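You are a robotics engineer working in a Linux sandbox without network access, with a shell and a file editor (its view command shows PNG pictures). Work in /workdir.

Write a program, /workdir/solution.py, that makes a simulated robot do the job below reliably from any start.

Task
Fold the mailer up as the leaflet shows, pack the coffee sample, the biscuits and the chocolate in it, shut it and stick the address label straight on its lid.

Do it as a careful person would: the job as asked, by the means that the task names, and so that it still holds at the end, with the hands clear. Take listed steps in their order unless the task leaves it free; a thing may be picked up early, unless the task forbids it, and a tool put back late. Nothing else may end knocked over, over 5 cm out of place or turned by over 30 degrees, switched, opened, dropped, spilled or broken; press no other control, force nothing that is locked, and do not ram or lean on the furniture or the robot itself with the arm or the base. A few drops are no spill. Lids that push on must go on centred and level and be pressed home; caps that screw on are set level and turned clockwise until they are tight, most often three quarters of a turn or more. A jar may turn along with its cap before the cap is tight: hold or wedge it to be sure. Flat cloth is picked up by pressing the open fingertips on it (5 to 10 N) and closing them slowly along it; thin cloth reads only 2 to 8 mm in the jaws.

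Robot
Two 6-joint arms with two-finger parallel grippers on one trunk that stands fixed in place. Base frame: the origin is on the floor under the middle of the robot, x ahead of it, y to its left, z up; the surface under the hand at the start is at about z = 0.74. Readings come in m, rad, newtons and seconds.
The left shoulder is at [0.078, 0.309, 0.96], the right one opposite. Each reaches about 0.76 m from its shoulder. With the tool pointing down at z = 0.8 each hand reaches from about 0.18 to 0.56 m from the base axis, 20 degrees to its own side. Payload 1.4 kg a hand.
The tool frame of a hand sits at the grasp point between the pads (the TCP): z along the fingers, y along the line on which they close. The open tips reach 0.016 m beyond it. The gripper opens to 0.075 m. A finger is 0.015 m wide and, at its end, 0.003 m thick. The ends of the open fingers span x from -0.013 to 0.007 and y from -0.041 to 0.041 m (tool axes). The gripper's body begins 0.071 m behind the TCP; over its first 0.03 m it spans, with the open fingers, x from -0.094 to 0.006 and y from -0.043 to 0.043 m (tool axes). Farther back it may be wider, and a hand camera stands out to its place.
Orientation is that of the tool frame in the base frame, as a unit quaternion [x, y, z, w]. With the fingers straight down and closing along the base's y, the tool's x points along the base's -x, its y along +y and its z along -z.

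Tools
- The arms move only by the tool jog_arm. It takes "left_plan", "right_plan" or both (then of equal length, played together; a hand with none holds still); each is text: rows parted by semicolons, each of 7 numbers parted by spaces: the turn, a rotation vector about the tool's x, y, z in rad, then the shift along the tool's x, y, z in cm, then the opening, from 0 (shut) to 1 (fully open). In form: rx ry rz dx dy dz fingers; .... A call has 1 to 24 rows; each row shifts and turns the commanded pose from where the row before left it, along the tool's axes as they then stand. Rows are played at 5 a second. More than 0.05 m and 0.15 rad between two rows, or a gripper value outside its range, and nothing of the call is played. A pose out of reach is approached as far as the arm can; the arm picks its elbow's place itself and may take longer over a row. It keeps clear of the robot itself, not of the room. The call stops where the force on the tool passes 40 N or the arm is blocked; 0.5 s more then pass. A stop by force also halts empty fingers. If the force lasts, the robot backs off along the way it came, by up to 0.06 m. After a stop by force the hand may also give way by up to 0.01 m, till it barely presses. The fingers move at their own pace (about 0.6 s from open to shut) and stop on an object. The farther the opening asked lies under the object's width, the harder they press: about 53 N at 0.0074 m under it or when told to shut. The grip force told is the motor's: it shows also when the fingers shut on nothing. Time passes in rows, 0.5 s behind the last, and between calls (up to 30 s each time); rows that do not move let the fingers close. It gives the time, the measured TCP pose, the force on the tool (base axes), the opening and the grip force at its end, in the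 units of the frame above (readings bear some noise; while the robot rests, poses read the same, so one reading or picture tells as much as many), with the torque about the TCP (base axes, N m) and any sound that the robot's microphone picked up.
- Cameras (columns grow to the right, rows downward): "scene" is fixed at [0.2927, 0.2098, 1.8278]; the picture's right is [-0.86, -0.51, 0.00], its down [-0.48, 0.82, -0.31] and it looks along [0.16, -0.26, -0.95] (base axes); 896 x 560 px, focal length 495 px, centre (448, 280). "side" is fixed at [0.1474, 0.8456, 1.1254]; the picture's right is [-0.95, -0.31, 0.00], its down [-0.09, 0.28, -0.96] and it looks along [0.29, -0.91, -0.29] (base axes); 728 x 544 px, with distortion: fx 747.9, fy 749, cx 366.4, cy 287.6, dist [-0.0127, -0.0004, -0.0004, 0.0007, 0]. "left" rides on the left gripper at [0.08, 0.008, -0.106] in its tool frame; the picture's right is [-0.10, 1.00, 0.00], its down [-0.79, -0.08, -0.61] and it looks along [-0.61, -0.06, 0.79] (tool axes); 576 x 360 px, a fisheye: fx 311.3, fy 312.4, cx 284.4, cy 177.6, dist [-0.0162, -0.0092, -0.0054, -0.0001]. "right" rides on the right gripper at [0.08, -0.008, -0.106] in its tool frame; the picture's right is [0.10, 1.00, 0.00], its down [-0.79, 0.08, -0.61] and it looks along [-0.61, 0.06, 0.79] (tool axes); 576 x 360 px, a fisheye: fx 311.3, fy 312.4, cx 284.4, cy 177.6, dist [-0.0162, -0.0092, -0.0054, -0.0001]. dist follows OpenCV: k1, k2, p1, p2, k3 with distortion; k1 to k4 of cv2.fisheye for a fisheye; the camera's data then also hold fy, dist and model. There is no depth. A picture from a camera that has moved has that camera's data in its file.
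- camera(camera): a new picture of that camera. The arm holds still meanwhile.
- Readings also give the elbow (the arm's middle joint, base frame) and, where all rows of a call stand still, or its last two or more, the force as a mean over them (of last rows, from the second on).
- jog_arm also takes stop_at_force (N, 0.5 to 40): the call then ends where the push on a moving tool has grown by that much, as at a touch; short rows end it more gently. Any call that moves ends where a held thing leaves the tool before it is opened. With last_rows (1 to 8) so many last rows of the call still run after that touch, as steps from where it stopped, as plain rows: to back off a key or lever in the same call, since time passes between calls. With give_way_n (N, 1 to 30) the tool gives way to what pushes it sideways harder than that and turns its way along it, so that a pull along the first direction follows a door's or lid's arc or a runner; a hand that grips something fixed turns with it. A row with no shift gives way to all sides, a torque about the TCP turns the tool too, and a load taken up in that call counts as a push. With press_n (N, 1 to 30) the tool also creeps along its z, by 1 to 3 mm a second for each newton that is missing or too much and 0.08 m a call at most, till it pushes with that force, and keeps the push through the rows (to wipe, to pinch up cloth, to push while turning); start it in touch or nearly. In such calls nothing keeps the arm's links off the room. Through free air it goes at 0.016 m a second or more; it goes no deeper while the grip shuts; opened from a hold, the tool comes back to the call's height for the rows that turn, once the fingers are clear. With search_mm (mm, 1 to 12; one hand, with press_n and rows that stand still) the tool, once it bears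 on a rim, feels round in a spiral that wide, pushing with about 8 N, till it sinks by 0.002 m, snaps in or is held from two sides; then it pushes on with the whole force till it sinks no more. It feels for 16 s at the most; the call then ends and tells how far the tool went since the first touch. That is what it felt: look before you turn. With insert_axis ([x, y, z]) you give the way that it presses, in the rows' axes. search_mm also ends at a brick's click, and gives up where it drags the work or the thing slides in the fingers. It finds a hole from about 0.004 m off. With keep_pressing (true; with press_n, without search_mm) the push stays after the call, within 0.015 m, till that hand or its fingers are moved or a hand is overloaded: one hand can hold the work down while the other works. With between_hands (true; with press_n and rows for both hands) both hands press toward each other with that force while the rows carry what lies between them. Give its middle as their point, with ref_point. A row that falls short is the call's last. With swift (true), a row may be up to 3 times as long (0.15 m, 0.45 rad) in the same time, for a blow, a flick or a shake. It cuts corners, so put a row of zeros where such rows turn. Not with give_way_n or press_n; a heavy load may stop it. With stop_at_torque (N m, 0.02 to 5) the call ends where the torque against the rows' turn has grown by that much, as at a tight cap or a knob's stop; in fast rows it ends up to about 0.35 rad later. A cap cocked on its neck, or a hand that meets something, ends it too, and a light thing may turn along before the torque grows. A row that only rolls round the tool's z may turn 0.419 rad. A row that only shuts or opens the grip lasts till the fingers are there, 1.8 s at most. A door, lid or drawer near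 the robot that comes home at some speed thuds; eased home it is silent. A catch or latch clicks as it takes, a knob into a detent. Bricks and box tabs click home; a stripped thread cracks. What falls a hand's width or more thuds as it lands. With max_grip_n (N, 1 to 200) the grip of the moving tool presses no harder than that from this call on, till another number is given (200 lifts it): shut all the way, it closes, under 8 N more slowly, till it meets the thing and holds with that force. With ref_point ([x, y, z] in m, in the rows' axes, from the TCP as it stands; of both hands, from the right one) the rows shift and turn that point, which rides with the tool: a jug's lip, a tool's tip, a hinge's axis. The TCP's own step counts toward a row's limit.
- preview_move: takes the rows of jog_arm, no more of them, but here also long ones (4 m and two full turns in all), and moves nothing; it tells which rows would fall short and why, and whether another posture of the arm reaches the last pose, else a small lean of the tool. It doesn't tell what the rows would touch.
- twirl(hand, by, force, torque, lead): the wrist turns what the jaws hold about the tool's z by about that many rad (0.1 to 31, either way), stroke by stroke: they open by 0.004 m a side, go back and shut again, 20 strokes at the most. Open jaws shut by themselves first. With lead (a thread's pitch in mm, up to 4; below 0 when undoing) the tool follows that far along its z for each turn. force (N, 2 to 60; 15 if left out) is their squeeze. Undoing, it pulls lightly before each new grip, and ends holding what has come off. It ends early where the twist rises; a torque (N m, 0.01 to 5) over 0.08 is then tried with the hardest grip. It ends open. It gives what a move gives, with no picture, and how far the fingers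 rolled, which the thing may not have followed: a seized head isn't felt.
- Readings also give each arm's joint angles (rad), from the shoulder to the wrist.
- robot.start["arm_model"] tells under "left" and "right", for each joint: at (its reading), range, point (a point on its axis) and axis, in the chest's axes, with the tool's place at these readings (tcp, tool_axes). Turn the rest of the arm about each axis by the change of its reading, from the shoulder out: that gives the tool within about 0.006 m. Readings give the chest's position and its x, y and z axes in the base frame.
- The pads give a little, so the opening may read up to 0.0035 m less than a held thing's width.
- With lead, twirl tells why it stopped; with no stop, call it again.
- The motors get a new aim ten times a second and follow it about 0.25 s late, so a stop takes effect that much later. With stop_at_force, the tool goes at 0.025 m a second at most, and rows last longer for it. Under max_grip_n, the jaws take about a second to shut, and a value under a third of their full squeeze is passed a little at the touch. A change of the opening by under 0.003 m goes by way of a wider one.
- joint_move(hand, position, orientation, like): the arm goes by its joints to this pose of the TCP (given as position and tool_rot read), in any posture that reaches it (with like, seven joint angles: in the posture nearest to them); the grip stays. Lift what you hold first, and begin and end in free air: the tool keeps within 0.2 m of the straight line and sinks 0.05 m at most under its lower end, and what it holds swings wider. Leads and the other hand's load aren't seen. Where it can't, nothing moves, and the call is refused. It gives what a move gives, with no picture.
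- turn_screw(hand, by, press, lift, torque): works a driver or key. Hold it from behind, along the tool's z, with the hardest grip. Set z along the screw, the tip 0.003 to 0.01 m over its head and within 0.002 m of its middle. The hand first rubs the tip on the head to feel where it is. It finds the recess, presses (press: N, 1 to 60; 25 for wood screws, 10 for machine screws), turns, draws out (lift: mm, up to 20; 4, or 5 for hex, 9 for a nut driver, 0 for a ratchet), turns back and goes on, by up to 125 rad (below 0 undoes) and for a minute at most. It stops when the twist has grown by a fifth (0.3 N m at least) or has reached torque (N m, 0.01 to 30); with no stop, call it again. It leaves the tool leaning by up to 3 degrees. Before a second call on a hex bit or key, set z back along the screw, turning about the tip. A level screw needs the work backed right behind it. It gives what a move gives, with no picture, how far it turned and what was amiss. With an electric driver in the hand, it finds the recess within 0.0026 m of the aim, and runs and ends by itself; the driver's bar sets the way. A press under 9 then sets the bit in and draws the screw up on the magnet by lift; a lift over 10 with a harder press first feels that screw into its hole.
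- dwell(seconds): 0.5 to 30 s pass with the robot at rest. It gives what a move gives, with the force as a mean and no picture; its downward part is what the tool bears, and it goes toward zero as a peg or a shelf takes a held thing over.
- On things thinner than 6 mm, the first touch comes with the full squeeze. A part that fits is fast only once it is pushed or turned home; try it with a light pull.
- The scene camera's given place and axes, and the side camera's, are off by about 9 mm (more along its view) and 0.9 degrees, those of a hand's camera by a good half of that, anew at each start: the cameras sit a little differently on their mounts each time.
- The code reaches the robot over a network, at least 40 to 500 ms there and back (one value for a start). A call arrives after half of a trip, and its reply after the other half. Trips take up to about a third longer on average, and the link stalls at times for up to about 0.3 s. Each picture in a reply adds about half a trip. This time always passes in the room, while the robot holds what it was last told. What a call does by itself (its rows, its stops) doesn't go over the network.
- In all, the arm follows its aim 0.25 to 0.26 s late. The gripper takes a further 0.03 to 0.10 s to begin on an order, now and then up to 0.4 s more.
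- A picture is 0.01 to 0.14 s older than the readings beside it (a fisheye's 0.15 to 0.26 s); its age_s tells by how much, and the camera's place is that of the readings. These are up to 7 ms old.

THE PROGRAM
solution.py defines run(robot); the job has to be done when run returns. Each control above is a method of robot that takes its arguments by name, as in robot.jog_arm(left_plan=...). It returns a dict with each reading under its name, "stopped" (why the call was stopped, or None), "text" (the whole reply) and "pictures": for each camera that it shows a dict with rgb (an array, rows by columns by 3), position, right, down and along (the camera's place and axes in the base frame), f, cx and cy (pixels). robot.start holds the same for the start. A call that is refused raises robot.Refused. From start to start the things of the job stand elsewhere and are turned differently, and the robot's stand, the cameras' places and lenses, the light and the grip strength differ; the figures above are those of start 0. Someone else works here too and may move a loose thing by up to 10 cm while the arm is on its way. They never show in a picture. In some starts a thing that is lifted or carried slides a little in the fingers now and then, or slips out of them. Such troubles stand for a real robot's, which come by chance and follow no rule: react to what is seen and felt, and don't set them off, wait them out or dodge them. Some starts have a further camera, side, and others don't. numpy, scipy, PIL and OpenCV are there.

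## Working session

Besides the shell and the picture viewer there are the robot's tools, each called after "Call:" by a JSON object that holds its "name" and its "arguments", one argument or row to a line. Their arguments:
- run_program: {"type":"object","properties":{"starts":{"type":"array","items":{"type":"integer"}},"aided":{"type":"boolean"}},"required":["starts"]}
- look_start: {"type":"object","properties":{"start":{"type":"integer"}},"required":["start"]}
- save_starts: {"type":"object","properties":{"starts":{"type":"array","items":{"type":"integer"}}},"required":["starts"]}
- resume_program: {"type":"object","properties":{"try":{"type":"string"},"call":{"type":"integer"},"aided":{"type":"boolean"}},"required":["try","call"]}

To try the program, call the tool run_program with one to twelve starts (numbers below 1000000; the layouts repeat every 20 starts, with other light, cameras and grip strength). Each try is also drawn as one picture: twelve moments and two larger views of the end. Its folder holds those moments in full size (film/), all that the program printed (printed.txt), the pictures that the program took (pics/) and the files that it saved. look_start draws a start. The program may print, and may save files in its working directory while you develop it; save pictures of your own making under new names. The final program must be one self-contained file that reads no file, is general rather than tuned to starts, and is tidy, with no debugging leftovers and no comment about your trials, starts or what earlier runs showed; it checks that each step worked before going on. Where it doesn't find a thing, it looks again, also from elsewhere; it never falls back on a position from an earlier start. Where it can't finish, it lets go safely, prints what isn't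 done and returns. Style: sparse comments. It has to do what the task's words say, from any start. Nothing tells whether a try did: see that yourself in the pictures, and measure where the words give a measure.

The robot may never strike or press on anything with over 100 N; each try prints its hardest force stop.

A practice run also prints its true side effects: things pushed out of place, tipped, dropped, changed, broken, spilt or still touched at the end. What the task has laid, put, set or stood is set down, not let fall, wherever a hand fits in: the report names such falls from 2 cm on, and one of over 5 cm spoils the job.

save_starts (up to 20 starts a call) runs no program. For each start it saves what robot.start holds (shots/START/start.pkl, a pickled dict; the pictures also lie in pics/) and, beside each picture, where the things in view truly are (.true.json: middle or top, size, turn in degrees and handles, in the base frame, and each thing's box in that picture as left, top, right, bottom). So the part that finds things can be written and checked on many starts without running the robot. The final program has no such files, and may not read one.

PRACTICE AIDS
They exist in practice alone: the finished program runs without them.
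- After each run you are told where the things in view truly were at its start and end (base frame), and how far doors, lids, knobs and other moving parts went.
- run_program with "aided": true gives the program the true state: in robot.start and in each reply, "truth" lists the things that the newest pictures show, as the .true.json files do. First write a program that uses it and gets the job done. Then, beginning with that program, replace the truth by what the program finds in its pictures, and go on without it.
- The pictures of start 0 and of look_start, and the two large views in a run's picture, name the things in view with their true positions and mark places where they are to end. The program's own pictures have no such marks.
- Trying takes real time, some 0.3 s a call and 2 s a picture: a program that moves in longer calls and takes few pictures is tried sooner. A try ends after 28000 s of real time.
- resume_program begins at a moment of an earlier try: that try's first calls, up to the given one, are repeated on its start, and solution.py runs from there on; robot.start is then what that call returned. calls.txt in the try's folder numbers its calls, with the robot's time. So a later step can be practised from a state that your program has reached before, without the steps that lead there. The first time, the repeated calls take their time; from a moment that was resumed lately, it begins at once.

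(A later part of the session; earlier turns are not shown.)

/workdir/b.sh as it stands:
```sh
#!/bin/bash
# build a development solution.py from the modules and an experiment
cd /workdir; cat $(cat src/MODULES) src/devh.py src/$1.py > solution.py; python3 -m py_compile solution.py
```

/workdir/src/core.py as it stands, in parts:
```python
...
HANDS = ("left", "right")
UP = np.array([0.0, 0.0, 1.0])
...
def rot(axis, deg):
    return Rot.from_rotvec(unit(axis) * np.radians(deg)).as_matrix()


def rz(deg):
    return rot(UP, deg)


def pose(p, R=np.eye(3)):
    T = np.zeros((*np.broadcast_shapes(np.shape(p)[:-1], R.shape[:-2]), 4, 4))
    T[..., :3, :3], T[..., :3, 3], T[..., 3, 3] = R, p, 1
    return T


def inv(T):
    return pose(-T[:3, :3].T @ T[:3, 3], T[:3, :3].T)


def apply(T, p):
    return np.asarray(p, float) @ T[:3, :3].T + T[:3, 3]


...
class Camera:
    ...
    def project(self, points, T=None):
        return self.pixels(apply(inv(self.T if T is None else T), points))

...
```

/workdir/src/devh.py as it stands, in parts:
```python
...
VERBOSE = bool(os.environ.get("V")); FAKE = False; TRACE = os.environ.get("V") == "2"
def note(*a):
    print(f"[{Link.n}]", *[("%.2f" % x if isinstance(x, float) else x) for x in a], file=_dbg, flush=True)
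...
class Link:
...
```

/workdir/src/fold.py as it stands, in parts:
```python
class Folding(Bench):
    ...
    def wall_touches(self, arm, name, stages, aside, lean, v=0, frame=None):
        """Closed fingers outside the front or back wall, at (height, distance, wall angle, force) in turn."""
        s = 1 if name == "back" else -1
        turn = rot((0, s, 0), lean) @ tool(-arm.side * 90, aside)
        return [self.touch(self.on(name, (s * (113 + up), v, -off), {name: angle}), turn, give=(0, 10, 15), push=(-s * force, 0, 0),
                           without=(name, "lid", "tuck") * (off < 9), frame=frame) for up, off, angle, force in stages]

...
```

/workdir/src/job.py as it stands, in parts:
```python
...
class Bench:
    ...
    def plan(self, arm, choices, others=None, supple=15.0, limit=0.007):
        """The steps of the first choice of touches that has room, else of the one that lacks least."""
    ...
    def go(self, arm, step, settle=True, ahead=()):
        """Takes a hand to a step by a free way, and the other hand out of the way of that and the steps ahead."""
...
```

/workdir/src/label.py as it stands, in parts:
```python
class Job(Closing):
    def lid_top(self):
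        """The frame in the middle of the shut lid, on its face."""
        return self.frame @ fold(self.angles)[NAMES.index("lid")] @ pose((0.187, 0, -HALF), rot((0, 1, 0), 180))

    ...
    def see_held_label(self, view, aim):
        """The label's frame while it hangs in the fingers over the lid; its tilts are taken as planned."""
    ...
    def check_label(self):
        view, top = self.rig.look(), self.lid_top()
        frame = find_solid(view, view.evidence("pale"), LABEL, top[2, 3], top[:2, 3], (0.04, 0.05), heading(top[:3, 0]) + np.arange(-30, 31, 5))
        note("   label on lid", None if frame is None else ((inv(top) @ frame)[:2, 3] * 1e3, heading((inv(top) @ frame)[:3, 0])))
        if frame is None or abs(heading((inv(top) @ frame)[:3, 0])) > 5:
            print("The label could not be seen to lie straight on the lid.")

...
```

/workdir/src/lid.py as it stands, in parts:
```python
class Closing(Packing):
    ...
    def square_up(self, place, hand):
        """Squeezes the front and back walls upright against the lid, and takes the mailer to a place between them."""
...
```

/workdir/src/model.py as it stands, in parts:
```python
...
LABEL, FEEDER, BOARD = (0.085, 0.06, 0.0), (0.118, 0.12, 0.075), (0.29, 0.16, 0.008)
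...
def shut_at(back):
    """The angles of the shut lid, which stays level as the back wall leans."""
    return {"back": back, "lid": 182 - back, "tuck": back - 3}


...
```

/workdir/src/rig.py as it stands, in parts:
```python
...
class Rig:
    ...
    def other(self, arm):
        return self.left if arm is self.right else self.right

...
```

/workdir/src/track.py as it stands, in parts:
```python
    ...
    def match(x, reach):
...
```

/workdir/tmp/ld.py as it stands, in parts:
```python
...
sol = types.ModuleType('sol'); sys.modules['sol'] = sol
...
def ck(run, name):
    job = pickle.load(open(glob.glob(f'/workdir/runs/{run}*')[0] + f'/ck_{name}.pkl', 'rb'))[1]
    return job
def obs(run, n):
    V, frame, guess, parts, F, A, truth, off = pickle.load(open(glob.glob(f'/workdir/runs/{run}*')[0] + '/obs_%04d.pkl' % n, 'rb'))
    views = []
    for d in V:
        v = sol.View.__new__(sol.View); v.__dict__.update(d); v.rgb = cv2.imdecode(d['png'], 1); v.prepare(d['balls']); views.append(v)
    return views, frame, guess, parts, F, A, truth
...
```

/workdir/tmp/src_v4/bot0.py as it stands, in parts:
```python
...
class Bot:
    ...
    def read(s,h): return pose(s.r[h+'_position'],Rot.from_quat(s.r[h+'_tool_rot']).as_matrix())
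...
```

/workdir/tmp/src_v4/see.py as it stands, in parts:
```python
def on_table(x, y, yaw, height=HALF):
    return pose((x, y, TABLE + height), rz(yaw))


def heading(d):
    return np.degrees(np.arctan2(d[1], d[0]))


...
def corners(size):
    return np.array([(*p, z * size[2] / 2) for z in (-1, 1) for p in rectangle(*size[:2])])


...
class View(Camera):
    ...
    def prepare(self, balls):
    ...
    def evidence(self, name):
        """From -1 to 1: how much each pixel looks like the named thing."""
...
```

```bash
cd /workdir; cat > tmp/e3.py <<'E'
import sys; sys.path.insert(0,'/workdir/tmp'); from ed import sub, cut
sub('see', '''def fit_solid(view, image, frame, size, reaches, sigma=(0.01, 0.01, 0, 0, 0, 0.15), within=np.eye(4)):''',
'''def fit_solid(view, image, frame, size, reaches, sigma, within):''',
'''def find_solid(view, image, size, z, centre, span, yaws):''', '''def find_solid(view, image, size, z, centre, span, yaws, sigma=(0.01, 0.01, 0, 0, 0, 0.15), within=np.eye(4)):''',
'''view.match(filled, [corners(size)], z,''', '''view.match(filled, [apply(within, corners(size))], z,''',
'''0.25), 2).round())''', '''0.25), 2).round(), sigma, within)''',
'''    note("     solid", float(score), share) if VERBOSE else None''', '''    note("     solid", float(score), share) if VERBOSE or within[0, 0] < 1 else None''')
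cut('label', '    def see_held_label(self, view, aim):', '    def check_label(self):', '''    def see_held_label(self, view, aim):
        """The label's frame while it hangs in the fingers over the lid; its tilts are taken as planned."""
        top = self.lid_top()
        tilt = pose(0 * UP, (inv(top) @ aim)[:3, :3])
        frame = find_solid(view, view.evidence("pale"), LABEL, aim[2, 3], aim[:2, 3], (0.03, 0.03), heading(top[:3, 0]) + np.arange(-24, 25, 4),
                           (0.01, 0.01, 0, 0.03, 0.07, 0.15), tilt)
        if frame is not None:
            seen = inv(top) @ frame @ tilt
            far, turn = apply(seen, (LABEL[0] / 2, 0, 0)), heading(seen[:3, 1]) - 90
            note("   held label far", (far - (LABEL[0] / 2, 0, 0.012)) * 1e3, "turn", turn, "true", Link.truth.get("address label"), Link.truth.get("mailer", {}).get("yaw"))
            return top @ pose((*far[:2], 0.012), rz(turn * (abs(turn) > 1.5))) @ tilt @ pose((-LABEL[0] / 2, 0, 0))

''')
E
python3 tmp/e3.py && ./b.sh x2; cd tmp; cat > t1.py <<'E'
from ld import *
import cv2
rng=np.random.default_rng(0)
for run, n in (('082_start24',1283),('082_start29',1275),('082_start38',1402),('082_start23',1215)):
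    f=sorted(glob.glob(f'/workdir/runs/{run}*/obs_*.pkl')); n=min((int(x[-8:-4]) for x in f),key=lambda k:abs(k-n))
    for yaw,dx,dy,pitch in ((0,0,0,44),(4,3,-8,44),(-7,-5,6,47),(0,0,0,36)):
        views, frame, guess, parts, F, A, truth = obs(run,n); v=views[0]
        job=Job.__new__(Job); job.frame=frame; job.angles={**guess,**shut_at(A['back'])}; top=job.lid_top()
        aim = top @ pose((LABEL[0] / 2, 0, .012), rot((0, 1, 0), 40)) @ pose((-LABEL[0] / 2, 0, 0))
        T = top @ pose((LABEL[0] / 2+dx/1e3, dy/1e3, .012), rz(yaw)@rot((0, 1, 0), pitch)) @ pose((-LABEL[0] / 2, 0, 0))
        def paint(pts,col):
            m=np.zeros((560*4,896*4),np.uint8); cv2.fillConvexPoly(m,np.round((v.project(apply(T,pts))+.5)*64-8).astype(np.int32),255,8,4)
            m=cv2.GaussianBlur(cv2.resize(m,(896,560),interpolation=cv2.INTER_AREA).astype(np.float32)/255,(0,0),.6)[...,None]
            v.rgb=(v.rgb*(1-m)+np.array(col)*m).astype(np.uint8)
        wood=np.median(v.rgb[v.light.__abs__()<.05],0); white=wood*np.exp([-.1,-.02,.12])
        paint(corners(LABEL)[:4],white.clip(0,250)); paint(corners((.02,.04,0))[:4]-(.02,0,0),white*.5); paint(corners((.06,.012,0))[:4]-(.056,0,0),(30,30,30))
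        v.prepare(np.r_[v.balls,[[*apply(T,(-.03-.01*k,0,0)),.008] for k in range(6)]])
        sol.note=lambda *a: print('   ',*[('%.2f'%x if isinstance(x,float) else x) for x in a][:5],end='')
        job.see_held_label(v,aim); print('  | truth',yaw,dx,dy)
E
python3 t1.py; cat f1.txt
```

```text
=== start 35
Traceback (most recent call last):
  File "/workdir/fake.py", line 72, in <module>
    try: sol.main(fake)
         ~~~~~~~~^^^^^^
  File "solution.py", line 2477, in main
    job.fold_up(); job.fill(); job.shut_and_label()
    ~~~~~~~~~~~^^
  File "solution.py", line 2325, in fold_up
    self.attempt(Job.fold_back_ear, lambda: ((hand, side) for hand, side in (HANDS[:1] * 2, HANDS[1:] * 2, HANDS[::-1], HANDS)))
    ~~~~~~~~~~~~^^^^^^^^^^^^^^^^^^^^^^^^^^^^^^^^^^^^^^^^^^^^^^^^^^^^^^^^^^^^^^^^^^^^^^^^^^^^^^^^^^^^^^^^^^^^^^^^^^^^^^^^^^^^^^^^
  File "solution.py", line 2316, in attempt
    self.perform(task, options())
    ~~~~~~~~~~~~^^^^^^^^^^^^^^^^^
  File "solution.py", line 1342, in perform
    return task(self, *self.choose(task, options))
                       ~~~~~~~~~~~^^^^^^^^^^^^^^^
  File "solution.py", line 1327, in choose
    task(twin, *option)
    ~~~~^^^^^^^^^^^^^^^
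  File "solution.py", line 2458, in g
    r = f(self, *a)
  File "solution.py", line 1538, in fold_back_ear
    self.turn_up([name], lambda: self.lift_edge(arm, name, hinge, out, 0.054, spots, 3.0),
    ~~~~~~~~~~~~^^^^^^^^^^^^^^^^^^^^^^^^^^^^^^^^^^^^^^^^^^^^^^^^^^^^^^^^^^^^^^^^^^^^^^^^^^
  File "solution.py", line 1552, in turn_up
    self.until(lambda: self.angles[name] > 80, act, f"the {name} flap does not stand", parts, tries=5)
    ~~~~~~~~~~^^^^^^^^^^^^^^^^^^^^^^^^^^^^^^^^^^^^^^^^^^^^^^^^^^^^^^^^^^^^^^^^^^^^^^^^^^^^^^^^^^^^^^^^
  File "solution.py", line 1352, in until
    act()
    ~~~^^
  File "solution.py", line 1550, in act
    lay_over()
    ~~~~~~~~^^
  File "solution.py", line 1539, in <lambda>
    lambda: self.fold_over(arm, name, hinge, out, 0.036 - 0.005 * (self.retry % 3), 0.054, spots, force=2.6))
            ~~~~~~~~~~~~~~^^^^^^^^^^^^^^^^^^^^^^^^^^^^^^^^^^^^^^^^^^^^^^^^^^^^^^^^^^^^^^^^^^^^^^^^^^^^^^^^^^
  File "solution.py", line 1682, in fold_over
    steps = self.work(arm, lambda: map(touches, self.webs(arm, out)), spots)
  File "solution.py", line 1407, in work
    steps = self.plan(arm, choices(), [])
  File "solution.py", line 1308, in plan
    for k, touches in enumerate(choices):
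                      ~~~~~~~~~^^^^^^^^^
  File "solution.py", line 1677, in touches
    path = [self.touch(hinge + r * out + z * UP, turn(0), give=(15, 20, 30), without=(name,) * (r < edge * near)) for r, z in way]
                                                                                     ~~~~~~~~^~~~~~~~~~~~~~~~~~~
TypeError: can't multiply sequence by non-int of type 'numpy.bool'Traceback (most recent call last):
  File "/workdir/tmp/t1.py", line 8, in <module>
    job=Job.__new__(Job); job.frame=frame; job.angles={**guess,**shut_at(A['back'])}; top=job.lid_top()
                                                                         ~^^^^^^^^
KeyError: 'back'
```

```bash
cd /workdir; python3 - <<'E'
import sys; sys.path.insert(0,'/workdir/tmp'); from ed import sub, cut
sub('fold','without=(name,) * (r < edge * near)) for r, z in way]','without=(name,) * (k == 2)) for k, (r, z) in enumerate(way)]')
E
./b.sh x2; (OMP_NUM_THREADS=1 python3 fake.py 35 38 > tmp/f1.txt 2>&1 &); cd tmp; sed -i "s/A\['back'\]/A.get('back',86)/" t1.py; python3 t1.py
```

```text
         solid 0.62 1.00       held label far [-0.4 -0.3 -1.9] turn -0.02 true  | truth 0 0 0
         solid 0.63 1.00       held label far [ 2.8 -8.5 -2.1] turn 3.45 true  | truth 4 3 -8
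         solid 0.58 0.93       held label far [-5.6  5.2 -1.8] turn -7.46 true  | truth -7 -5 6
         solid 0.66 1.00       held label far [-1.   0.1  0.2] turn -0.79 true  | truth 0 0 0
         solid 0.60 1.00       held label far [-0.1 -0.  -2.4] turn 0.01 true  | truth 0 0 0
         solid 0.62 1.00       held label far [ 3.1 -8.  -2.4] turn 3.96 true  | truth 4 3 -8
         solid 0.61 0.99       held label far [-5.1  5.9 -2.7] turn -6.90 true  | truth -7 -5 6
         solid 0.67 1.00       held label far [-0.8  0.1  0.9] turn -0.33 true  | truth 0 0 0
         solid 0.63 1.00       held label far [ 0.1 -0.1 -2. ] turn 0.21 true  | truth 0 0 0
         solid 0.66 1.00       held label far [ 2.9 -8.2 -2.1] turn 3.95 true  | truth 4 3 -8
         solid 0.59 0.93       held label far [-5.2  5.4 -1.6] turn -7.24 true  | truth -7 -5 6
         solid 0.69 0.99       held label far [-0.3  0.  -0.2] turn -0.73 true  | truth 0 0 0
         solid 0.64 1.00       held label far [ 0.3  0.3 -2.5] turn 0.28 true  | truth 0 0 0
         solid 0.64 1.00       held label far [ 3.3 -7.7 -2.6] turn 4.38 true  | truth 4 3 -8
         solid 0.63 1.00       held label far [-4.4  6.5 -3.8] turn -6.16 true  | truth -7 -5 6
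         solid 0.71 1.00       held label far [-0.9 -0.   1.8] turn 0.39 true  | truth 0 0 0
```

```bash
cd /workdir; for d in runs/082_*; do echo == $d; grep -E "MISHAP|STOPPED|STAGE|CRASH|PREVIEW|force" $d/dbg.txt | cut -c1-150 | awk '{k=$0; sub(/^\[[0-9]*\]/,"",k); if(k!=p) print; p=k}' | head -14; done; cat tmp/f1.txt
```

```text
== runs/082_start21
[263] PREVIEW right hand would fall short: row 3 (row 3: the arm would meet the robot's body; short by 0.003 m and 0.0 rad; no clear posture reaches t
[543] STOPPED stopped in row 2 (left hand): the held thing left the tool; the commanded pose is now the measured one
[639] STOPPED stopped in row 5 (right hand): the held thing left the tool; the commanded pose is now the measured one
[641] STOPPED stopped in row 6 (right hand): the held thing left the tool; the commanded pose is now the measured one
[981] STOPPED stopped in row 19 (right hand): the held thing left the tool; the commanded pose is now the measured one
[1123] MISHAP the label is not on the lid the left hand has no room (beam)
[1142] STAGE FAILED the label is not on the lid (the left hand has no room (beam))
[1145] CRASH Failed('the left hand has no room (beam)') ['shut_and_label:2215', 'attempt:2202', 'choose:1294', 'choose:1284', 'finish:2190', 'stick_la
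== runs/082_start22
[525] STOPPED stopped in row 1 (left hand): the held thing left the tool; the commanded pose is now the measured one
[632]    force {'r': array([-6., -1., 32.])} move
[640]    force {'r': array([-6., -2., 35.])} move
[1111] STAGE FAILED the right wing is not folded in (it did not take)
[1263] CRASH Failed('the right wing is not folded in (it did not take)') ['shut_and_label:2215', 'attempt:2202', 'finish:2189', 'close:1915', 'until:1
== runs/082_start23
[954] STOPPED stopped in row 1 (left hand): the held thing left the tool; the commanded pose is now the measured one
[1212] STAGE FAILED the lid is not shut (it did not take)
== runs/082_start24
[103] STOPPED stopped in row 15 (left hand): the force on the tool passed its limit at 40 N (the readings are from after the stop); the commanded pose
[103] MISHAP the left back ear flap does not stand a move ended early: stopped in row 15 (left hand): the force on the tool passed its limit at 40 N (
[384]    force {'r': array([-8., -4., 30.])} move
[385]    force {'r': array([-7., -2., 29.])} fold_over
[502] PREVIEW left hand would fall short: row 21 (row 21: the arm would meet the other arm; short by 0.006 m and 0.017 rad; no clear posture reaches t
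[506] PREVIEW left hand would fall short: row 1 (row 1: the arm would meet the other arm; short by 0.022 m and 0.052 rad; no clear posture reaches the
[507] PREVIEW left hand would fall short: row 1 (row 1: the arm would meet the other arm; short by 0.036 m and 0.087 rad; no clear posture reaches the
[508] PREVIEW left hand would fall short: row 1 (row 1: the arm would meet the other arm; short by 0.041 m and 0.087 rad; no clear posture reaches the
[562] STOPPED stopped in row 2 (left hand): the held thing left the tool; the commanded pose is now the measured one
[665] STOPPED stopped in row 6 (right hand): the force on the tool passed its limit at 40 N (the readings are from after the stop); the commanded pose
[665] MISHAP the right wall is not locked a move ended early: stopped in row 6 (right hand): the force on the tool passed its limit at 40 N (the readi
[684] STOPPED stopped in row 21 (right hand): the held thing left the tool; the commanded pose is now the measured one
[697]    force {'r': array([-8., -2., 30.])} move
[1216] PREVIEW left hand would fall short: row 3 (row 3: the arm would meet the other arm; short by 0.017 m and 0.035 rad; no clear posture reaches th
== runs/082_start26
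[642]    force {'r': array([-11.,  -2.,  34.])} move
[1284] STAGE FAILED the lid is not shut (it did not take)
[1287] CRASH Failed('the left hand has no room (beam)') ['shut_and_label:2215', 'attempt:2202', 'choose:1294', 'choose:1284', 'finish:2190', 'stick_la
== runs/082_start27
[527] STOPPED stopped in row 2 (left hand): the held thing left the tool; the commanded pose is now the measured one
[637] STOPPED stopped in row 2 (right hand): the held thing left the tool; the commanded pose is now the measured one
[1025] STOPPED stopped in row 19 (right hand): the held thing left the tool; the commanded pose is now the measured one
[1148] MISHAP the label is not on the lid the left hand has no room (beam)
[1167] STAGE FAILED the label is not on the lid (the left hand has no room (beam))
[1170] CRASH Failed('the right hand has no room (reach)') ['shut_and_label:2215', 'attempt:2202', 'choose:1294', 'choose:1284', 'finish:2189', 'close:
== runs/082_start29
[625] STOPPED stopped in row 2 (left hand): the held thing left the tool; the commanded pose is now the measured one
[725] STOPPED stopped in row 7 (right hand): the held thing left the tool; the commanded pose is now the measured one
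== runs/082_start31
[571] MISHAP the left wall is not locked the left hand has no room (tuck)
[644] STOPPED stopped in row 2 (left hand): the held thing left the tool; the commanded pose is now the measured one
[647] STOPPED stopped in row 1 (left hand): the held thing left the tool; the commanded pose is now the measured one
[659]    force {'l': array([-7.,  4., 29.])} move
[697] STOPPED stopped in row 18 (left hand): the force on the tool passed its limit at 40 N (the readings are from after the stop); the commanded pose
[697] MISHAP the left wall is not locked a move ended early: stopped in row 18 (left hand): the force on the tool passed its limit at 40 N (the readin
[773] PREVIEW left hand would fall short: row 23 (row 23: the arm would meet the other arm; short by 0.014 m and 0.052 rad; no clear posture reaches t
[783] PREVIEW left hand would fall short: row 7 (row 7: the arm would meet the other arm; short by 0.009 m and 0.017 rad; another posture of the arm r
[819] STOPPED stopped in row 8 (left hand): the arm was blocked; the commanded pose is now the measured one
[819] MISHAP the left wall is not locked a move ended early: stopped in row 8 (left hand): the arm was blocked; the commanded pose is now the measured
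[820] STAGE FAILED the left hand has no free way
[820] CRASH Failed('the left hand has no free way') ['fold_up:2209', 'attempt:2199', 'clear:1418', 'park:1341', 'go:1334']
== runs/082_start33
[369]    force {'r': array([-6., -4., 29.])} move
[468] MISHAP the right wall is not locked the left hand has no room (left front ear)
[587] PREVIEW right hand would fall short: row 2, 3, 4, 5, 6 (row 2: the arm would meet the other arm; short by 0.006 m and 0.017 rad; no clear postur
[589] PREVIEW right hand would fall short: row 1, 2, 3, 4 (row 1: the arm would meet the other arm; short by 0.013 m and 0.035 rad; no clear posture r
[590] PREVIEW right hand would fall short: row 1, 2, 3 (row 1: the arm would meet the other arm; short by 0.019 m and 0.07 rad; no clear posture reach
[591] PREVIEW right hand would fall short: row 1, 2 (row 1: the arm would meet the other arm; short by 0.024 m and 0.07 rad; no clear posture reaches 
[592] PREVIEW right hand would fall short: row 1 (row 1: the arm would meet the other arm; short by 0.029 m and 0.07 rad; no clear posture reaches the
[593] PREVIEW right hand would fall short: row 1 (row 1: the arm would meet the other arm; short by 0.047 m and 0.087 rad; no clear posture reaches th
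[594] PREVIEW right hand would fall short: row 1 (row 1: the arm would meet the other arm; short by 0.032 m and 0.07 rad; no clear posture reaches the
[595] PREVIEW right hand would fall short: row 1 (row 1: the arm would meet the other arm; short by 0.021 m and 0.052 rad; no clear posture reaches th
[596] PREVIEW right hand would fall short: row 1 (row 1: the arm would meet the other arm; short by 0.008 m and 0.035 rad; no clear posture reaches th
[596] MISHAP the right wall is not locked a move ended early: the arm has no room
[620] PREVIEW right hand would fall short: row 2, 3, 4 (row 2: the arm would meet the other arm; short by 0.007 m and 0.017 rad; no clear posture reac
[622] PREVIEW right hand would fall short: row 1, 2, 3, 4 (row 1: the arm would meet the other arm; short by 0.011 m and 0.035 rad; no clear posture r
== runs/082_start35
[98] STAGE FAILED the left hand has no room (reach)
[109] CRASH Failed('the left hand has no room (reach)') ['fold_up:2206', 'attempt:2202', 'choose:1294', 'choose:1284', 'fold_back:1515', 'until:1309',
== runs/082_start37
[358] STOPPED stopped in row 5 (left hand): the force on the tool passed its limit at 40 N (the readings are from after the stop); the commanded pose 
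[358] MISHAP the front flap does not stand a move ended early: stopped in row 5 (left hand): the force on the tool passed its limit at 40 N (the readi
[395] STOPPED stopped in row 4 (left hand): the force on the tool passed its limit at 40 N (the readings are from after the stop); the commanded pose 
[395] MISHAP the front flap does not stand a move ended early: stopped in row 4 (left hand): the force on the tool passed its limit at 40 N (the readi
[430] STOPPED stopped in row 4 (left hand): the force on the tool passed its limit at 40 N (the readings are from after the stop); the commanded pose 
[430] MISHAP the front flap does not stand a move ended early: stopped in row 4 (left hand): the force on the tool passed its limit at 40 N (the readi
[526] CRASH TimeoutError('stage too long') ['fold_up:2207', 'attempt:2196', 'fold_front:1542', 'until:1309', '<lambda>:1542', 'sweep_ear:1645', 'work:
== runs/082_start38
[378] STOPPED stopped in row 4 (right hand): the force on the tool passed its limit at 40 N (the readings are from after the stop); the commanded pose
[378] MISHAP the front flap does not stand a move ended early: stopped in row 4 (right hand): the force on the tool passed its limit at 40 N (the read
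[414] STOPPED stopped in row 4 (right hand): the force on the tool passed its limit at 40 N (the readings are from after the stop); the commanded pose
[414] MISHAP the front flap does not stand a move ended early: stopped in row 4 (right hand): the force on the tool passed its limit at 40 N (the read
[607] STOPPED stopped in row 6 (left hand): the held thing left the tool; the commanded pose is now the measured one
[709] STOPPED stopped in row 3 (right hand): the held thing left the tool; the commanded pose is now the measured one
[1000] MISHAP the coffee sample is not packed the coffee sample is not to be seen
[1198] STOPPED stopped in row 19 (left hand): the held thing left the tool; the commanded pose is now the measured one
=== start 35
 chose fold_back_ear 0 left left lack 0.0
```

```bash
cd /workdir; grep -h CHECKPOINT runs/082_start29/dbg.txt runs/082_start38/dbg.txt | cut -c1-200; nproc; sleep 100; cat tmp/f1.txt
```

```text
[44] CHECKPOINT cal t=79 real=182 pics=14 {'prev': 37, 'jog_': 76, 'came': 49} cpu 18
[112] CHECKPOINT fold_back_ear_left_left t=174 real=446 pics=30 {'prev': 77, 'jog_': 208, 'came': 106, 'dwel': 4} cpu 36
[248] CHECKPOINT fold_back t=379 real=991 pics=55 {'prev': 177, 'jog_': 505, 'came': 207, 'dwel': 14} cpu 66
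[437] CHECKPOINT fold_front_right t=676 real=1669 pics=84 {'prev': 304, 'jog_': 865, 'came': 300, 'dwel': 29} cpu 118
[655] CHECKPOINT fold_side_left t=1006 real=2587 pics=126 {'prev': 493, 'jog_': 1337, 'came': 443, 'dwel': 29} cpu 200
[747] CHECKPOINT fold_side_right t=1142 real=2922 pics=141 {'prev': 557, 'jog_': 1526, 'came': 493, 'dwel': 29} cpu 226
[1031] CHECKPOINT pack t=1495 real=3622 pics=191 {'prev': 662, 'jog_': 1923, 'came': 641, 'dwel': 29} cpu 270
[1187] CHECKPOINT bend_tuck_left t=1723 real=4162 pics=210 {'prev': 797, 'jog_': 2203, 'came': 701, 'dwel': 37} cpu 319
[1275] CHECKPOINT close t=1857 real=4429 pics=230 {'prev': 838, 'jog_': 2334, 'came': 751, 'dwel': 49} cpu 348
[1398] CHECKPOINT stick_label t=2036 real=4786 pics=245 {'prev': 903, 'jog_': 2561, 'came': 794, 'dwel': 49} cpu 371
[44] CHECKPOINT cal t=66 real=178 pics=14 {'prev': 33, 'jog_': 62, 'came': 42} cpu 23
[104] CHECKPOINT fold_back_ear_left_left t=130 real=380 pics=27 {'prev': 61, 'jog_': 167, 'came': 82, 'dwel': 3} cpu 41
[282] CHECKPOINT fold_back t=302 real=836 pics=52 {'prev': 128, 'jog_': 437, 'came': 148, 'dwel': 9} cpu 72
[529] CHECKPOINT fold_front_right t=633 real=1567 pics=93 {'prev': 263, 'jog_': 807, 'came': 242, 'dwel': 22} cpu 166
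[643] CHECKPOINT fold_side_left t=777 real=1989 pics=113 {'prev': 360, 'jog_': 1004, 'came': 286, 'dwel': 22} cpu 223
[742] CHECKPOINT fold_side_right t=877 real=2275 pics=128 {'prev': 405, 'jog_': 1174, 'came': 326, 'dwel': 22} cpu 247
[1159] CHECKPOINT pack t=1223 real=3008 pics=194 {'prev': 495, 'jog_': 1580, 'came': 480, 'dwel': 22} cpu 312
[1316] CHECKPOINT bend_tuck_left t=1408 real=3466 pics=216 {'prev': 589, 'jog_': 1834, 'came': 529, 'dwel': 27} cpu 363
[1402] CHECKPOINT close t=1508 real=3697 pics=236 {'prev': 615, 'jog_': 1953, 'came': 569, 'dwel': 38} cpu 391
[1549] CHECKPOINT stick_label t=1664 real=4076 pics=255 {'prev': 666, 'jog_': 2202, 'came': 616, 'dwel': 38} cpu 419
2
=== start 35
 chose fold_back_ear 0 left left lack 0.0
 chose fold_back 4 (0.325 -0.105 -9) lack 3.1
 chose take_side 0 left left (0.325 -0.105 -9) lack 0.0
 chose swing_back_wall 0 0 left lack 3.3
  plan approach take_side right lack 3.3 beam choice 2
  plan approach take_side right lack 2.4 beam choice 2
```

```bash
cd /workdir; cat > mk.py <<'E'
# builds the final, self-contained file:  python3 mk.py [target]
import re, sys, ast, builtins
src = "".join(open(f).read() for f in open("src/MODULES").read().split())
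out = [l for l in src.split("\n") if not re.match(r"\s*(note|st|probe|trace)\(", l)]
text = open("src/head.txt").read() + "\n".join(out)
tree = ast.parse(text)
names = {n.id for n in ast.walk(tree) if isinstance(n, ast.Name) and isinstance(n.ctx, ast.Load)}
bound = {n.id for n in ast.walk(tree) if isinstance(n, ast.Name) and not isinstance(n.ctx, ast.Load)} | {n.arg for n in ast.walk(tree) if isinstance(n, ast.arg)}
defs = {n.name for n in ast.walk(tree) if isinstance(n, (ast.FunctionDef, ast.ClassDef))}
bound |= defs | {n.name for n in ast.walk(tree) if isinstance(n, ast.ExceptHandler)} | {(a.asname or a.name) for n in ast.walk(tree) if isinstance(n, (ast.Import, ast.ImportFrom)) for a in n.names}
print("undefined:", names - bound - set(dir(builtins)))
attrs = {n.attr for n in ast.walk(tree) if isinstance(n, ast.Attribute)}
print("unused:", sorted(x for x in bound - names - attrs if x and not x.startswith("_") and x != "run"))
open(sys.argv[1] if len(sys.argv) > 1 else "solution.py", "w").write(text)
print(len(out), "lines")
E
cat > src/head.txt <<'E'
"""Folds a mailer from its flat blank, packs it, shuts it and sticks the address label on its lid.

The blank first serves as a target to calibrate the arms and cameras. Each stage is then rehearsed on a model of
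the card, the table and the arms to find a way that has room, carried out, and checked by sight.
"""
E
python3 mk.py tmp/final.py; sleep 120; cat tmp/f1.txt
```

```text
undefined: set()
unused: []
2354 lines
=== start 35
 chose fold_back_ear 0 left left lack 0.0
 chose fold_back 4 (0.325 -0.105 -9) lack 3.1
 chose take_side 0 left left (0.325 -0.105 -9) lack 0.0
 chose swing_back_wall 0 0 left lack 3.3
  plan approach take_side right lack 3.3 beam choice 2
  plan approach take_side right lack 2.4 beam choice 2
 chose fold_front 8 (0.375 -0.085 0) right lack 4.4
 chose take_side 0 left left (0.375 -0.085 0) lack 0.0
  plan work sweep_ear left lack 2.6 left front ear choice 0
 chose fold_side 0 (0.376 -0.083 -0) left lack 0.0
 chose fold_side 0 (0.390 -0.035 0) right lack 0.8
 chose pack 0 (0.345 -0.035 0) lack 0.0
 chose take_side 0 left left (0.345 -0.035 0) lack 0.0
 chose stow 0 coffee sample left False lack 0.0
 chose stow 0 coffee sample left False lack 0.0
 chose room 1 15 lack 0.2
 chose stow 0 biscuits left False lack 0.0
 chose stow 0 biscuits left False lack 0.0
 chose room 0 0 lack 0.0
 chose stow 1 chocolate left True lack 0.2
 chose stow 2 chocolate left True lack 0.4
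 chose room 0 0 lack 0.0
 chose close 0 (0.345 -0.034 0) lack 0.4
 chose bend_tuck 0 left lack 0.0
 chose shut_lid 0 left lack 1.8
 chose stick_label 2 (0.346 -0.036 -2) left lack 0.4
 chose <lambda> 0 right 52 0 90 lack 0.0
 chose smooth_label 0 left lack 0.0
 chose square_up 0 (0.346 -0.036 -2) left lack 0.0
```

```bash
cd /workdir/tmp; cat > t3.py <<'E'
from ld import *
job=ck('082_start29','close'); job.shut=True; job.board=None; job.board_shift=np.zeros(3); job.angles.update(shut_at(83),front=86)
sol.VERBOSE=True
for x in (0.35,0.365,0.375,0.39):
  for hand in HANDS:
    tw=copy.deepcopy(job); tw.lack=0
    print('---',x,hand)
    try: tw.square_up(on_table(x,-0.035,0),hand)
    except Failed as e: print(e)
E
python3 t3.py; tail -n +30 f1.txt
```

```text
--- 0.35 left
  plan square_up <module> right lack 0.0  choice 0
  plan square_up <module> left lack 7.0 other arm choice 11
--- 0.35 right
  plan square_up <module> left lack 0.0  choice 0
  plan square_up <module> right lack 0.0  choice 0
--- 0.365 left
  plan square_up <module> right lack 0.0  choice 0
  plan square_up <module> left lack 11.0 other arm choice 10
the left hand has no room (other arm)
--- 0.365 right
  plan square_up <module> left lack 0.0  choice 0
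  plan square_up <module> right lack 0.5 other arm choice 8
--- 0.375 left
  plan square_up <module> right lack 0.0  choice 0
  plan square_up <module> left lack 10.8 other arm choice 10
the left hand has no room (other arm)
--- 0.375 right
  plan square_up <module> left lack 0.0  choice 0
  plan square_up <module> right lack 6.2 other arm choice 11
--- 0.39 left
  plan square_up <module> right lack 0.0  choice 0
  plan square_up <module> left lack 9.9 other arm choice 10
the left hand has no room (other arm)
--- 0.39 right
  plan square_up <module> left lack 0.0  choice 0
  plan square_up <module> right lack 12.7 other arm choice 10
the right hand has no room (other arm)
 chose square_up 0 (0.346 -0.036 -2) left lack 0.0
robot time 720 s, 312 calls, 189 pics, cpu 270 s
=== start 38
 chose fold_back_ear 0 left left lack 0.0
 chose fold_back 0 (0.345 -0.030 0) lack 0.0
 chose take_side 0 left left (0.345 -0.030 0) lack 0.0
 chose swing_back_wall 0 0 left lack 0.0
 chose fold_front 0 (0.375 -0.035 0) right lack 2.8
 chose take_side 0 left left (0.375 -0.035 0) lack 0.0
  plan work sweep_ear left lack 2.9 left front ear choice 0
  plan work sweep_ear left lack 2.9 left front ear choice 0
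 chose fold_side 0 (0.377 -0.034 -1) left lack 0.0
 chose fold_side 0 (0.380 -0.032 0) right lack 0.0
```

```bash
cd /workdir; python3 - <<'E'
import sys; sys.path.insert(0,'/workdir/tmp'); from ed import sub, cut
cut('lid','''        front = self.rig.arms[hand]
        back, paths''','''        self.go(back, paths[back][0]''','''        front = self.rig.arms[hand]
        back = self.rig.other(front)

        def squeeze(arm, name, frame, others):
            now = min(self.angles[name], 87)
            stages = (27, 25, now, 0), (2, 12, now, 0), (2, 4, now, 0), (2, 2, 91, 4), (2, 2, 93, 8)
            choices = (self.wall_touches(arm, name, stages, aside, lean, frame=frame) for lean in (20, 12, 30) for aside in (40, 30, 48, 20))
            return self.plan(arm, choices, others)

        paths = {back: [], front: []}
        for frame, order in ((self.frame, 1), (place, -1)):
            behind = squeeze(back, "back", frame, [])
            paths[back] += behind[::order]
            paths[front] += squeeze(front, "front", frame, behind)[::order]
''')
E
./b.sh x2; cd tmp; python3 t3.py;  tail -n +43 f1.txt
```

```text
--- 0.35 left
  plan squeeze square_up right lack 0.0  choice 0
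  plan squeeze square_up left lack 0.3 other arm choice 0
  plan squeeze square_up right lack 0.0  choice 0
  plan squeeze square_up left lack 0.0  choice 0
--- 0.35 right
  plan squeeze square_up left lack 0.0  choice 0
  plan squeeze square_up right lack 0.0  choice 0
  plan squeeze square_up left lack 0.0  choice 0
  plan squeeze square_up right lack 0.0  choice 0
--- 0.365 left
  plan squeeze square_up right lack 0.0  choice 0
  plan squeeze square_up left lack 0.3 other arm choice 0
  plan squeeze square_up right lack 0.0  choice 0
  plan squeeze square_up left lack 0.0  choice 0
--- 0.365 right
  plan squeeze square_up left lack 0.0  choice 0
  plan squeeze square_up right lack 0.0  choice 0
  plan squeeze square_up left lack 0.0  choice 0
  plan squeeze square_up right lack 0.0  choice 0
--- 0.375 left
  plan squeeze square_up right lack 0.0  choice 0
  plan squeeze square_up left lack 0.3 other arm choice 0
  plan squeeze square_up right lack 0.0  choice 0
  plan squeeze square_up left lack 0.1 other arm choice 0
--- 0.375 right
  plan squeeze square_up left lack 0.0  choice 0
  plan squeeze square_up right lack 0.0  choice 0
  plan squeeze square_up left lack 0.0  choice 0
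  plan squeeze square_up right lack 0.0  choice 0
--- 0.39 left
  plan squeeze square_up right lack 0.0  choice 0
  plan squeeze square_up left lack 0.3 other arm choice 0
  plan squeeze square_up right lack 0.0  choice 0
  plan squeeze square_up left lack 0.3 other arm choice 0
--- 0.39 right
  plan squeeze square_up left lack 0.0  choice 0
  plan squeeze square_up right lack 0.0  choice 0
  plan squeeze square_up left lack 0.0  choice 0
  plan squeeze square_up right lack 0.0  choice 0
 chose pack 0 (0.345 -0.035 0) lack 0.0
 chose take_side 0 left left (0.345 -0.035 0) lack 0.0
 chose stow 2 chocolate left False lack 0.4
 chose stow 0 chocolate left False lack 0.0
 chose room 1 15 lack 0.2
```

```bash
cd /workdir; sleep 75; tail -n +47 tmp/f1.txt
```

```text
 chose room 1 15 lack 0.2
 chose stow 2 biscuits left True lack 0.4
 chose stow 2 biscuits left True lack 0.4
 chose room 0 0 lack 0.0
 chose stow 1 coffee sample left True lack 0.2
 chose stow 2 coffee sample left True lack 0.4
   board dragged [-82.6  12.2   0. ]
 chose room 0 0 lack 0.0
   board dragged [ 82.6 -12.2   0. ]
 chose close 0 (0.343 -0.038 -2) lack 1.8
 chose bend_tuck 0 left lack 0.0
 chose shut_lid 0 left lack 2.0
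 chose stick_label 0 (0.375 -0.035 0) left lack 1.8
 chose <lambda> 0 right 52 0 90 lack 0.0
 chose smooth_label 0 left lack 0.0
 chose square_up 0 (0.377 -0.036 0) left lack 0.0
robot time 782 s, 324 calls, 197 pics, cpu 217 s
```

Call:
{"name": "run_program", "arguments": {
  "starts": [20,25,28,30,32,34,36,39,35,38,22,31],
  "aided": true
}}

```text
start 20: the program ran to its end; ended at 934 s after 715 calls; force stops 0; side effects: none; picture: runs/084_start20/film.png
truly, at the start (base frame, m): mailer middle [0.339, -0.143, 0.741], turned -95.0 degrees; coffee sample middle [0.573, 0.112, 0.756], turned 2.0 degrees; mailer inside top [0.343, -0.143, 0.743], turned -95.0 degrees; biscuits middle [0.581, 0.207, 0.756], turned -7.0 degrees; chocolate middle [0.577, 0.299, 0.756], turned 1.0 degrees; address label middle [0.425, -0.49, 0.815], turned -104.0 degrees; mailer back wall middle [0.433, -0.152, 0.741], turned to -0.0 degrees (shut 90.0, open 0.0); mailer right outer wall middle [0.327, -0.271, 0.741], turned to -0.0 degrees (shut 90.0, open 0.0); mailer right back ear middle [0.421, -0.267, 0.741], turned to 0.0 degrees (shut 90.0, open 0.0); mailer front wall middle [0.245, -0.134, 0.741], turned to 0.0 degrees (shut 90.0, open 0.0); mailer right wall top middle [0.324, -0.31, 0.741], turned to 0.0 degrees (shut 90.0, open 0.0); mailer right front ear middle [0.236, -0.25, 0.741], turned to -0.0 degrees (shut 90.0, open 0.0); mailer left outer wall middle [0.351, -0.014, 0.741], turned to -0.0 degrees (shut 90.0, open 0.0); mailer left back ear middle [0.443, -0.036, 0.741], turned to 0.0 degrees (shut 90.0, open 0.0); mailer lid middle [0.526, -0.16, 0.741], turned to -0.0 degrees (shut 90.0, open 0.0); mailer right inner wall middle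 [0.32, -0.348, 0.741], turned to 0.0 degrees (shut 90.0, open 0.0)
truly, at the end (base frame, m): mailer middle [0.335, -0.111, 0.778], turned -85.0 degrees; coffee sample middle [0.573, 0.116, 0.756], turned 0.0 degrees; mailer inside top [0.339, -0.11, 0.777], turned -85.0 degrees; biscuits middle [0.581, 0.207, 0.756], turned -7.0 degrees; chocolate middle [0.577, 0.299, 0.756], turned 1.0 degrees; address label middle [0.425, -0.49, 0.815], turned -104.0 degrees; mailer right inner wall middle [0.351, -0.316, 0.779], turned to 0.0 degrees (shut 90.0, open 0.0); mailer right wall top middle [0.348, -0.278, 0.779], turned to 0.1 degrees (shut 90.0, open 0.0); mailer right front ear middle [0.335, -0.206, 0.831], turned to 77.3 degrees (shut 90.0, open 0.0); mailer right outer wall middle [0.345, -0.239, 0.779], turned to 0.3 degrees (shut 90.0, open 0.0); label feeder middle [0.464, -0.5, 0.777], turned -104.0 degrees; green t-shirt middle [0.503, 0.483, 0.784]; mailer front wall middle [0.306, -0.113, 0.845], turned to 82.7 degrees (shut 90.0, open 0.0); mailer right back ear middle [0.422, -0.192, 0.768], turned to 94.4 degrees (shut 90.0, open 0.0); mailer right lid wing middle [0.517, -0.205, 0.742], turned to 0.1 degrees (shut 90.0, open 0.0); mailer left inner wall middle [0.379, 0.039, 0.85], turned to 1.4 degrees (shut 90.0, open 0.0)
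truly, parts that move: mailer back wall turns from 90 (shut) to 0 (open) degrees: -0 at the start, -0.4 to 92.3 on the way, 38.5 at the end; mailer right outer wall turns from 90 (shut) to 0 (open) degrees: -0 at the start, -0 to 11.4 on the way, 0.3 at the end; mailer right back ear turns from 90 (shut) to 0 (open) degrees: 0 at the start, 0 to 172 on the way, 94.4 at the end; mailer front wall turns from 90 (shut) to 0 (open) degrees: 0 at the start, 0 to 161.7 on the way, 82.7 at the end; mailer right wall top turns from 90 (shut) to 0 (open) degrees: 0 at the start, 0 to 0.1 on the way, 0.1 at the end; mailer right front ear turns from 90 (shut) to 0 (open) degrees: -0 at the start, -78.9 to 162.8 on the way, 77.3 at the end; mailer left outer wall turns from 90 (shut) to 0 (open) degrees: -0 at the start, -1.2 to 90.3 on the way, 45.4 at the end; mailer left back ear turns from 90 (shut) to 0 (open) degrees: 0 at the start, 0 to 172 on the way, 90 at the end
CRASH

start 25: the program ran to its end; ended at 1726 s after 1507 calls; force stops 1, the hardest at 68 N; side effects: none; picture: runs/084_start25/film.png
truly, at the start (base frame, m): mailer middle [0.358, -0.097, 0.741], turned -55.0 degrees; coffee sample middle [0.616, 0.315, 0.756], turned 92.0 degrees; mailer inside top [0.361, -0.095, 0.743], turned -55.0 degrees; biscuits middle [0.521, 0.322, 0.756], turned 83.0 degrees; chocolate middle [0.429, 0.318, 0.756], turned 91.0 degrees; address label middle [0.428, -0.431, 0.815], turned -99.0 degrees; mailer left front ear middle [0.214, -0.056, 0.741], turned to -0.0 degrees (shut 90.0, open 0.0); mailer front wall middle [0.281, -0.151, 0.741], turned to 0.0 degrees (shut 90.0, open 0.0); mailer left inner wall middle [0.238, 0.071,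 0.741], turned to 0.0 degrees (shut 90.0, open 0.0); mailer left outer wall middle [0.283, 0.008, 0.741], turned to -0.0 degrees (shut 90.0, open 0.0); mailer left wall top middle [0.261, 0.04, 0.741], turned to 0.0 degrees (shut 90.0, open 0.0); mailer left back ear middle [0.366, 0.052, 0.741], turned to 0.0 degrees (shut 90.0, open 0.0); mailer left lid wing middle [0.448, 0.1, 0.741], turned to 0.0 degrees (shut 90.0, open 0.0); mailer back wall middle [0.435, -0.042, 0.741], turned to -0.0 degrees (shut 90.0, open 0.0); mailer right front ear middle [0.349, -0.246, 0.741], turned to -0.0 degrees (shut 90.0, open 0.0); mailer right outer wall middle [0.433, -0.202, 0.741], turned to -0.0 degrees (shut 90.0, open 0.0)
truly, at the end (base frame, m): mailer middle [0.354, -0.037, 0.741], turned -93.0 degrees; coffee sample middle [0.357, -0.034, 0.783], turned -92.0 degrees; mailer inside top [0.358, -0.037, 0.743], turned -93.0 degrees; biscuits middle [0.356, -0.032, 0.751], turned -91.0 degrees; chocolate middle [0.357, -0.033, 0.767], turned -94.0 degrees; address label middle [0.44, -0.407, 0.815], turned -52.0 degrees; label feeder middle [0.471, -0.438, 0.777], turned -98.0 degrees; green t-shirt middle [0.453, 0.533, 0.784]; mailer right wall top middle [0.349, -0.127, 0.813], turned to 81.2 degrees (shut 90.0, open 0.0); mailer right outer wall middle [0.349, -0.13, 0.777], turned to 89.7 degrees (shut 90.0, open 0.0); mailer right front ear middle [0.318, -0.125, 0.775], turned to 89.5 degrees (shut 90.0, open 0.0); mailer right inner wall middle [0.35, -0.123, 0.779], turned to 98.1 degrees (shut 90.0, open 0.0); mailer right lid wing middle [0.353, -0.117, 0.784], turned to 94.1 degrees (shut 90.0, open 0.0); mailer right back ear middle [0.382, -0.129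, 0.776], turned to 89.5 degrees (shut 90.0, open 0.0); gift goods board middle [0.521, 0.318, 0.744], turned 88.0 degrees; mailer left wall top middle [0.358, 0.053, 0.813], turned to 80.2 degrees (shut 90.0, open 0.0)
truly, parts that move: mailer left front ear turns from 90 (shut) to 0 (open) degrees: -0 at the start, -78.8 to 156.2 on the way, 89.5 at the end; mailer front wall turns from 90 (shut) to 0 (open) degrees: 0 at the start, 0 to 161.6 on the way, 91 at the end; mailer left inner wall turns from 90 (shut) to 0 (open) degrees: 0 at the start, -1.6 to 109.8 on the way, 99.2 at the end; mailer left outer wall turns from 90 (shut) to 0 (open) degrees: -0 at the start, -4.8 to 90.3 on the way, 89.7 at the end; mailer left wall top turns from 90 (shut) to 0 (open) degrees: 0 at the start, -1.9 to 98.4 on the way, 80.2 at the end; mailer left back ear turns from 90 (shut) to 0 (open) degrees: 0 at the start, 0 to 172 on the way, 89.5 at the end; mailer left lid wing turns from 90 (shut) to 0 (open) degrees: 0 at the start, 0 to 172 on the way, 97.4 at the end; mailer back wall turns from 90 (shut) to 0 (open) degrees: -0 at the start, -0.2 to 92.3 on the way, 89.4 at the end
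The label could not be seen to lie straight on the lid.

start 28: the program ran to its end; ended at 1509 s after 1052 calls; force stops 0; side effects: gift coffee broken; picture: runs/084_start28/film.png
truly, at the start (base frame, m): mailer middle [0.344, -0.008, 0.741], turned -109.0 degrees; coffee sample middle [0.327, 0.375, 0.756], turned -90.0 degrees; mailer inside top [0.348, -0.009, 0.743], turned -109.0 degrees; biscuits middle [0.421, 0.364, 0.756], turned -99.0 degrees; chocolate middle [0.513, 0.365, 0.756], turned -91.0 degrees; address label middle [0.43, -0.347, 0.815], turned -95.0 degrees; mailer right front ear middle [0.219, -0.088, 0.741], turned to -0.0 degrees (shut 90.0, open 0.0); mailer right outer wall middle [0.303, -0.13, 0.741], turned to -0.0 degrees (shut 90.0, open 0.0); mailer front wall middle [0.255, 0.022, 0.741], turned to 0.0 degrees (shut 90.0, open 0.0); mailer right wall top middle [0.291, -0.167, 0.741], turned to 0.0 degrees (shut 90.0, open 0.0); mailer right inner wall middle [0.279, -0.203, 0.741], turned to 0.0 degrees (shut 90.0, open 0.0); mailer right back ear middle [0.396, -0.148, 0.741], turned to 0.0 degrees (shut 90.0, open 0.0); mailer back wall middle [0.434, -0.038, 0.741], turned to -0.0 degrees (shut 90.0, open 0.0); mailer left front ear middle [0.293, 0.132, 0.741], turned to -0.0 degrees (shut 90.0, open 0.0); mailer left inner wall middle [0.41, 0.188, 0.741], turned to 0.0 degrees (shut 90.0, open 0.0); mailer left wall top middle [0.398, 0.151, 0.741], turned to 0.0 degrees (shut 90.0, open 0.0)
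truly, at the end (base frame, m): mailer middle [0.353, -0.036, 0.741], turned -89.0 degrees; coffee sample middle [0.312, 0.376, 0.756], turned -89.0 degrees; mailer inside top [0.357, -0.036, 0.743], turned -89.0 degrees; biscuits middle [0.414, 0.365, 0.756], turned -99.0 degrees; chocolate middle [0.506, 0.366, 0.756], turned -91.0 degrees; address label middle [0.43, -0.347, 0.815], turned -95.0 degrees; gift goods board middle [0.413, 0.369, 0.744], turned -94.0 degrees; label feeder middle [0.47, -0.35, 0.777], turned -95.0 degrees; mailer right lid wing middle [0.427, -0.144, 0.869], turned to 0.2 degrees (shut 90.0, open 0.0); mailer right wall top middle [0.354, -0.127, 0.813], turned to 87.6 degrees (shut 90.0, open 0.0); green t-shirt middle [0.453, 0.633, 0.784]; mailer right front ear middle [0.322, -0.127, 0.775], turned to 89.5 degrees (shut 90.0, open 0.0); mailer right outer wall middle [0.354, -0.13, 0.777], turned to 89.6 degrees (shut 90.0, open 0.0); mailer right inner wall middle [0.354, -0.123, 0.778], turned to 91.8 degrees (shut 90.0, open 0.0); mailer right back ear middle [0.39, -0.126, 0.778], turned to 89.5 degrees (shut 90.0, open 0.0); mailer left lid wing middle [0.424, 0.073, 0.869], turned to 0.1 degrees (shut 90.0, open 0.0)
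truly, parts that move: mailer right front ear turns from 90 (shut) to 0 (open) degrees: -0 at the start, -78.9 to 158.5 on the way, 89.5 at the end; mailer right outer wall turns from 90 (shut) to 0 (open) degrees: -0 at the start, -0.4 to 90.3 on the way, 89.6 at the end; mailer front wall turns from 90 (shut) to 0 (open) degrees: 0 at the start, 0 to 161.9 on the way, 90.5 at the end; mailer right wall top turns from 90 (shut) to 0 (open) degrees: 0 at the start, -1.2 to 89.6 on the way, 87.6 at the end; mailer right inner wall turns from 90 (shut) to 0 (open) degrees: 0 at the start, -1 to 110.4 on the way, 91.8 at the end; mailer right back ear turns from 90 (shut) to 0 (open) degrees: 0 at the start, 0 to 172 on the way, 89.5 at the end; mailer back wall turns from 90 (shut) to 0 (open) degrees: -0 at the start, -0.4 to 92.3 on the way, 84 at the end; mailer left front ear turns from 90 (shut) to 0 (open) degrees: -0 at the start, -78.9 to 157.4 on the way, 89.5 at the end
CRASH

start 30: the program ran to its end; ended at 1707 s after 1334 calls; force stops 0; side effects: none; picture: runs/084_start30/film.png
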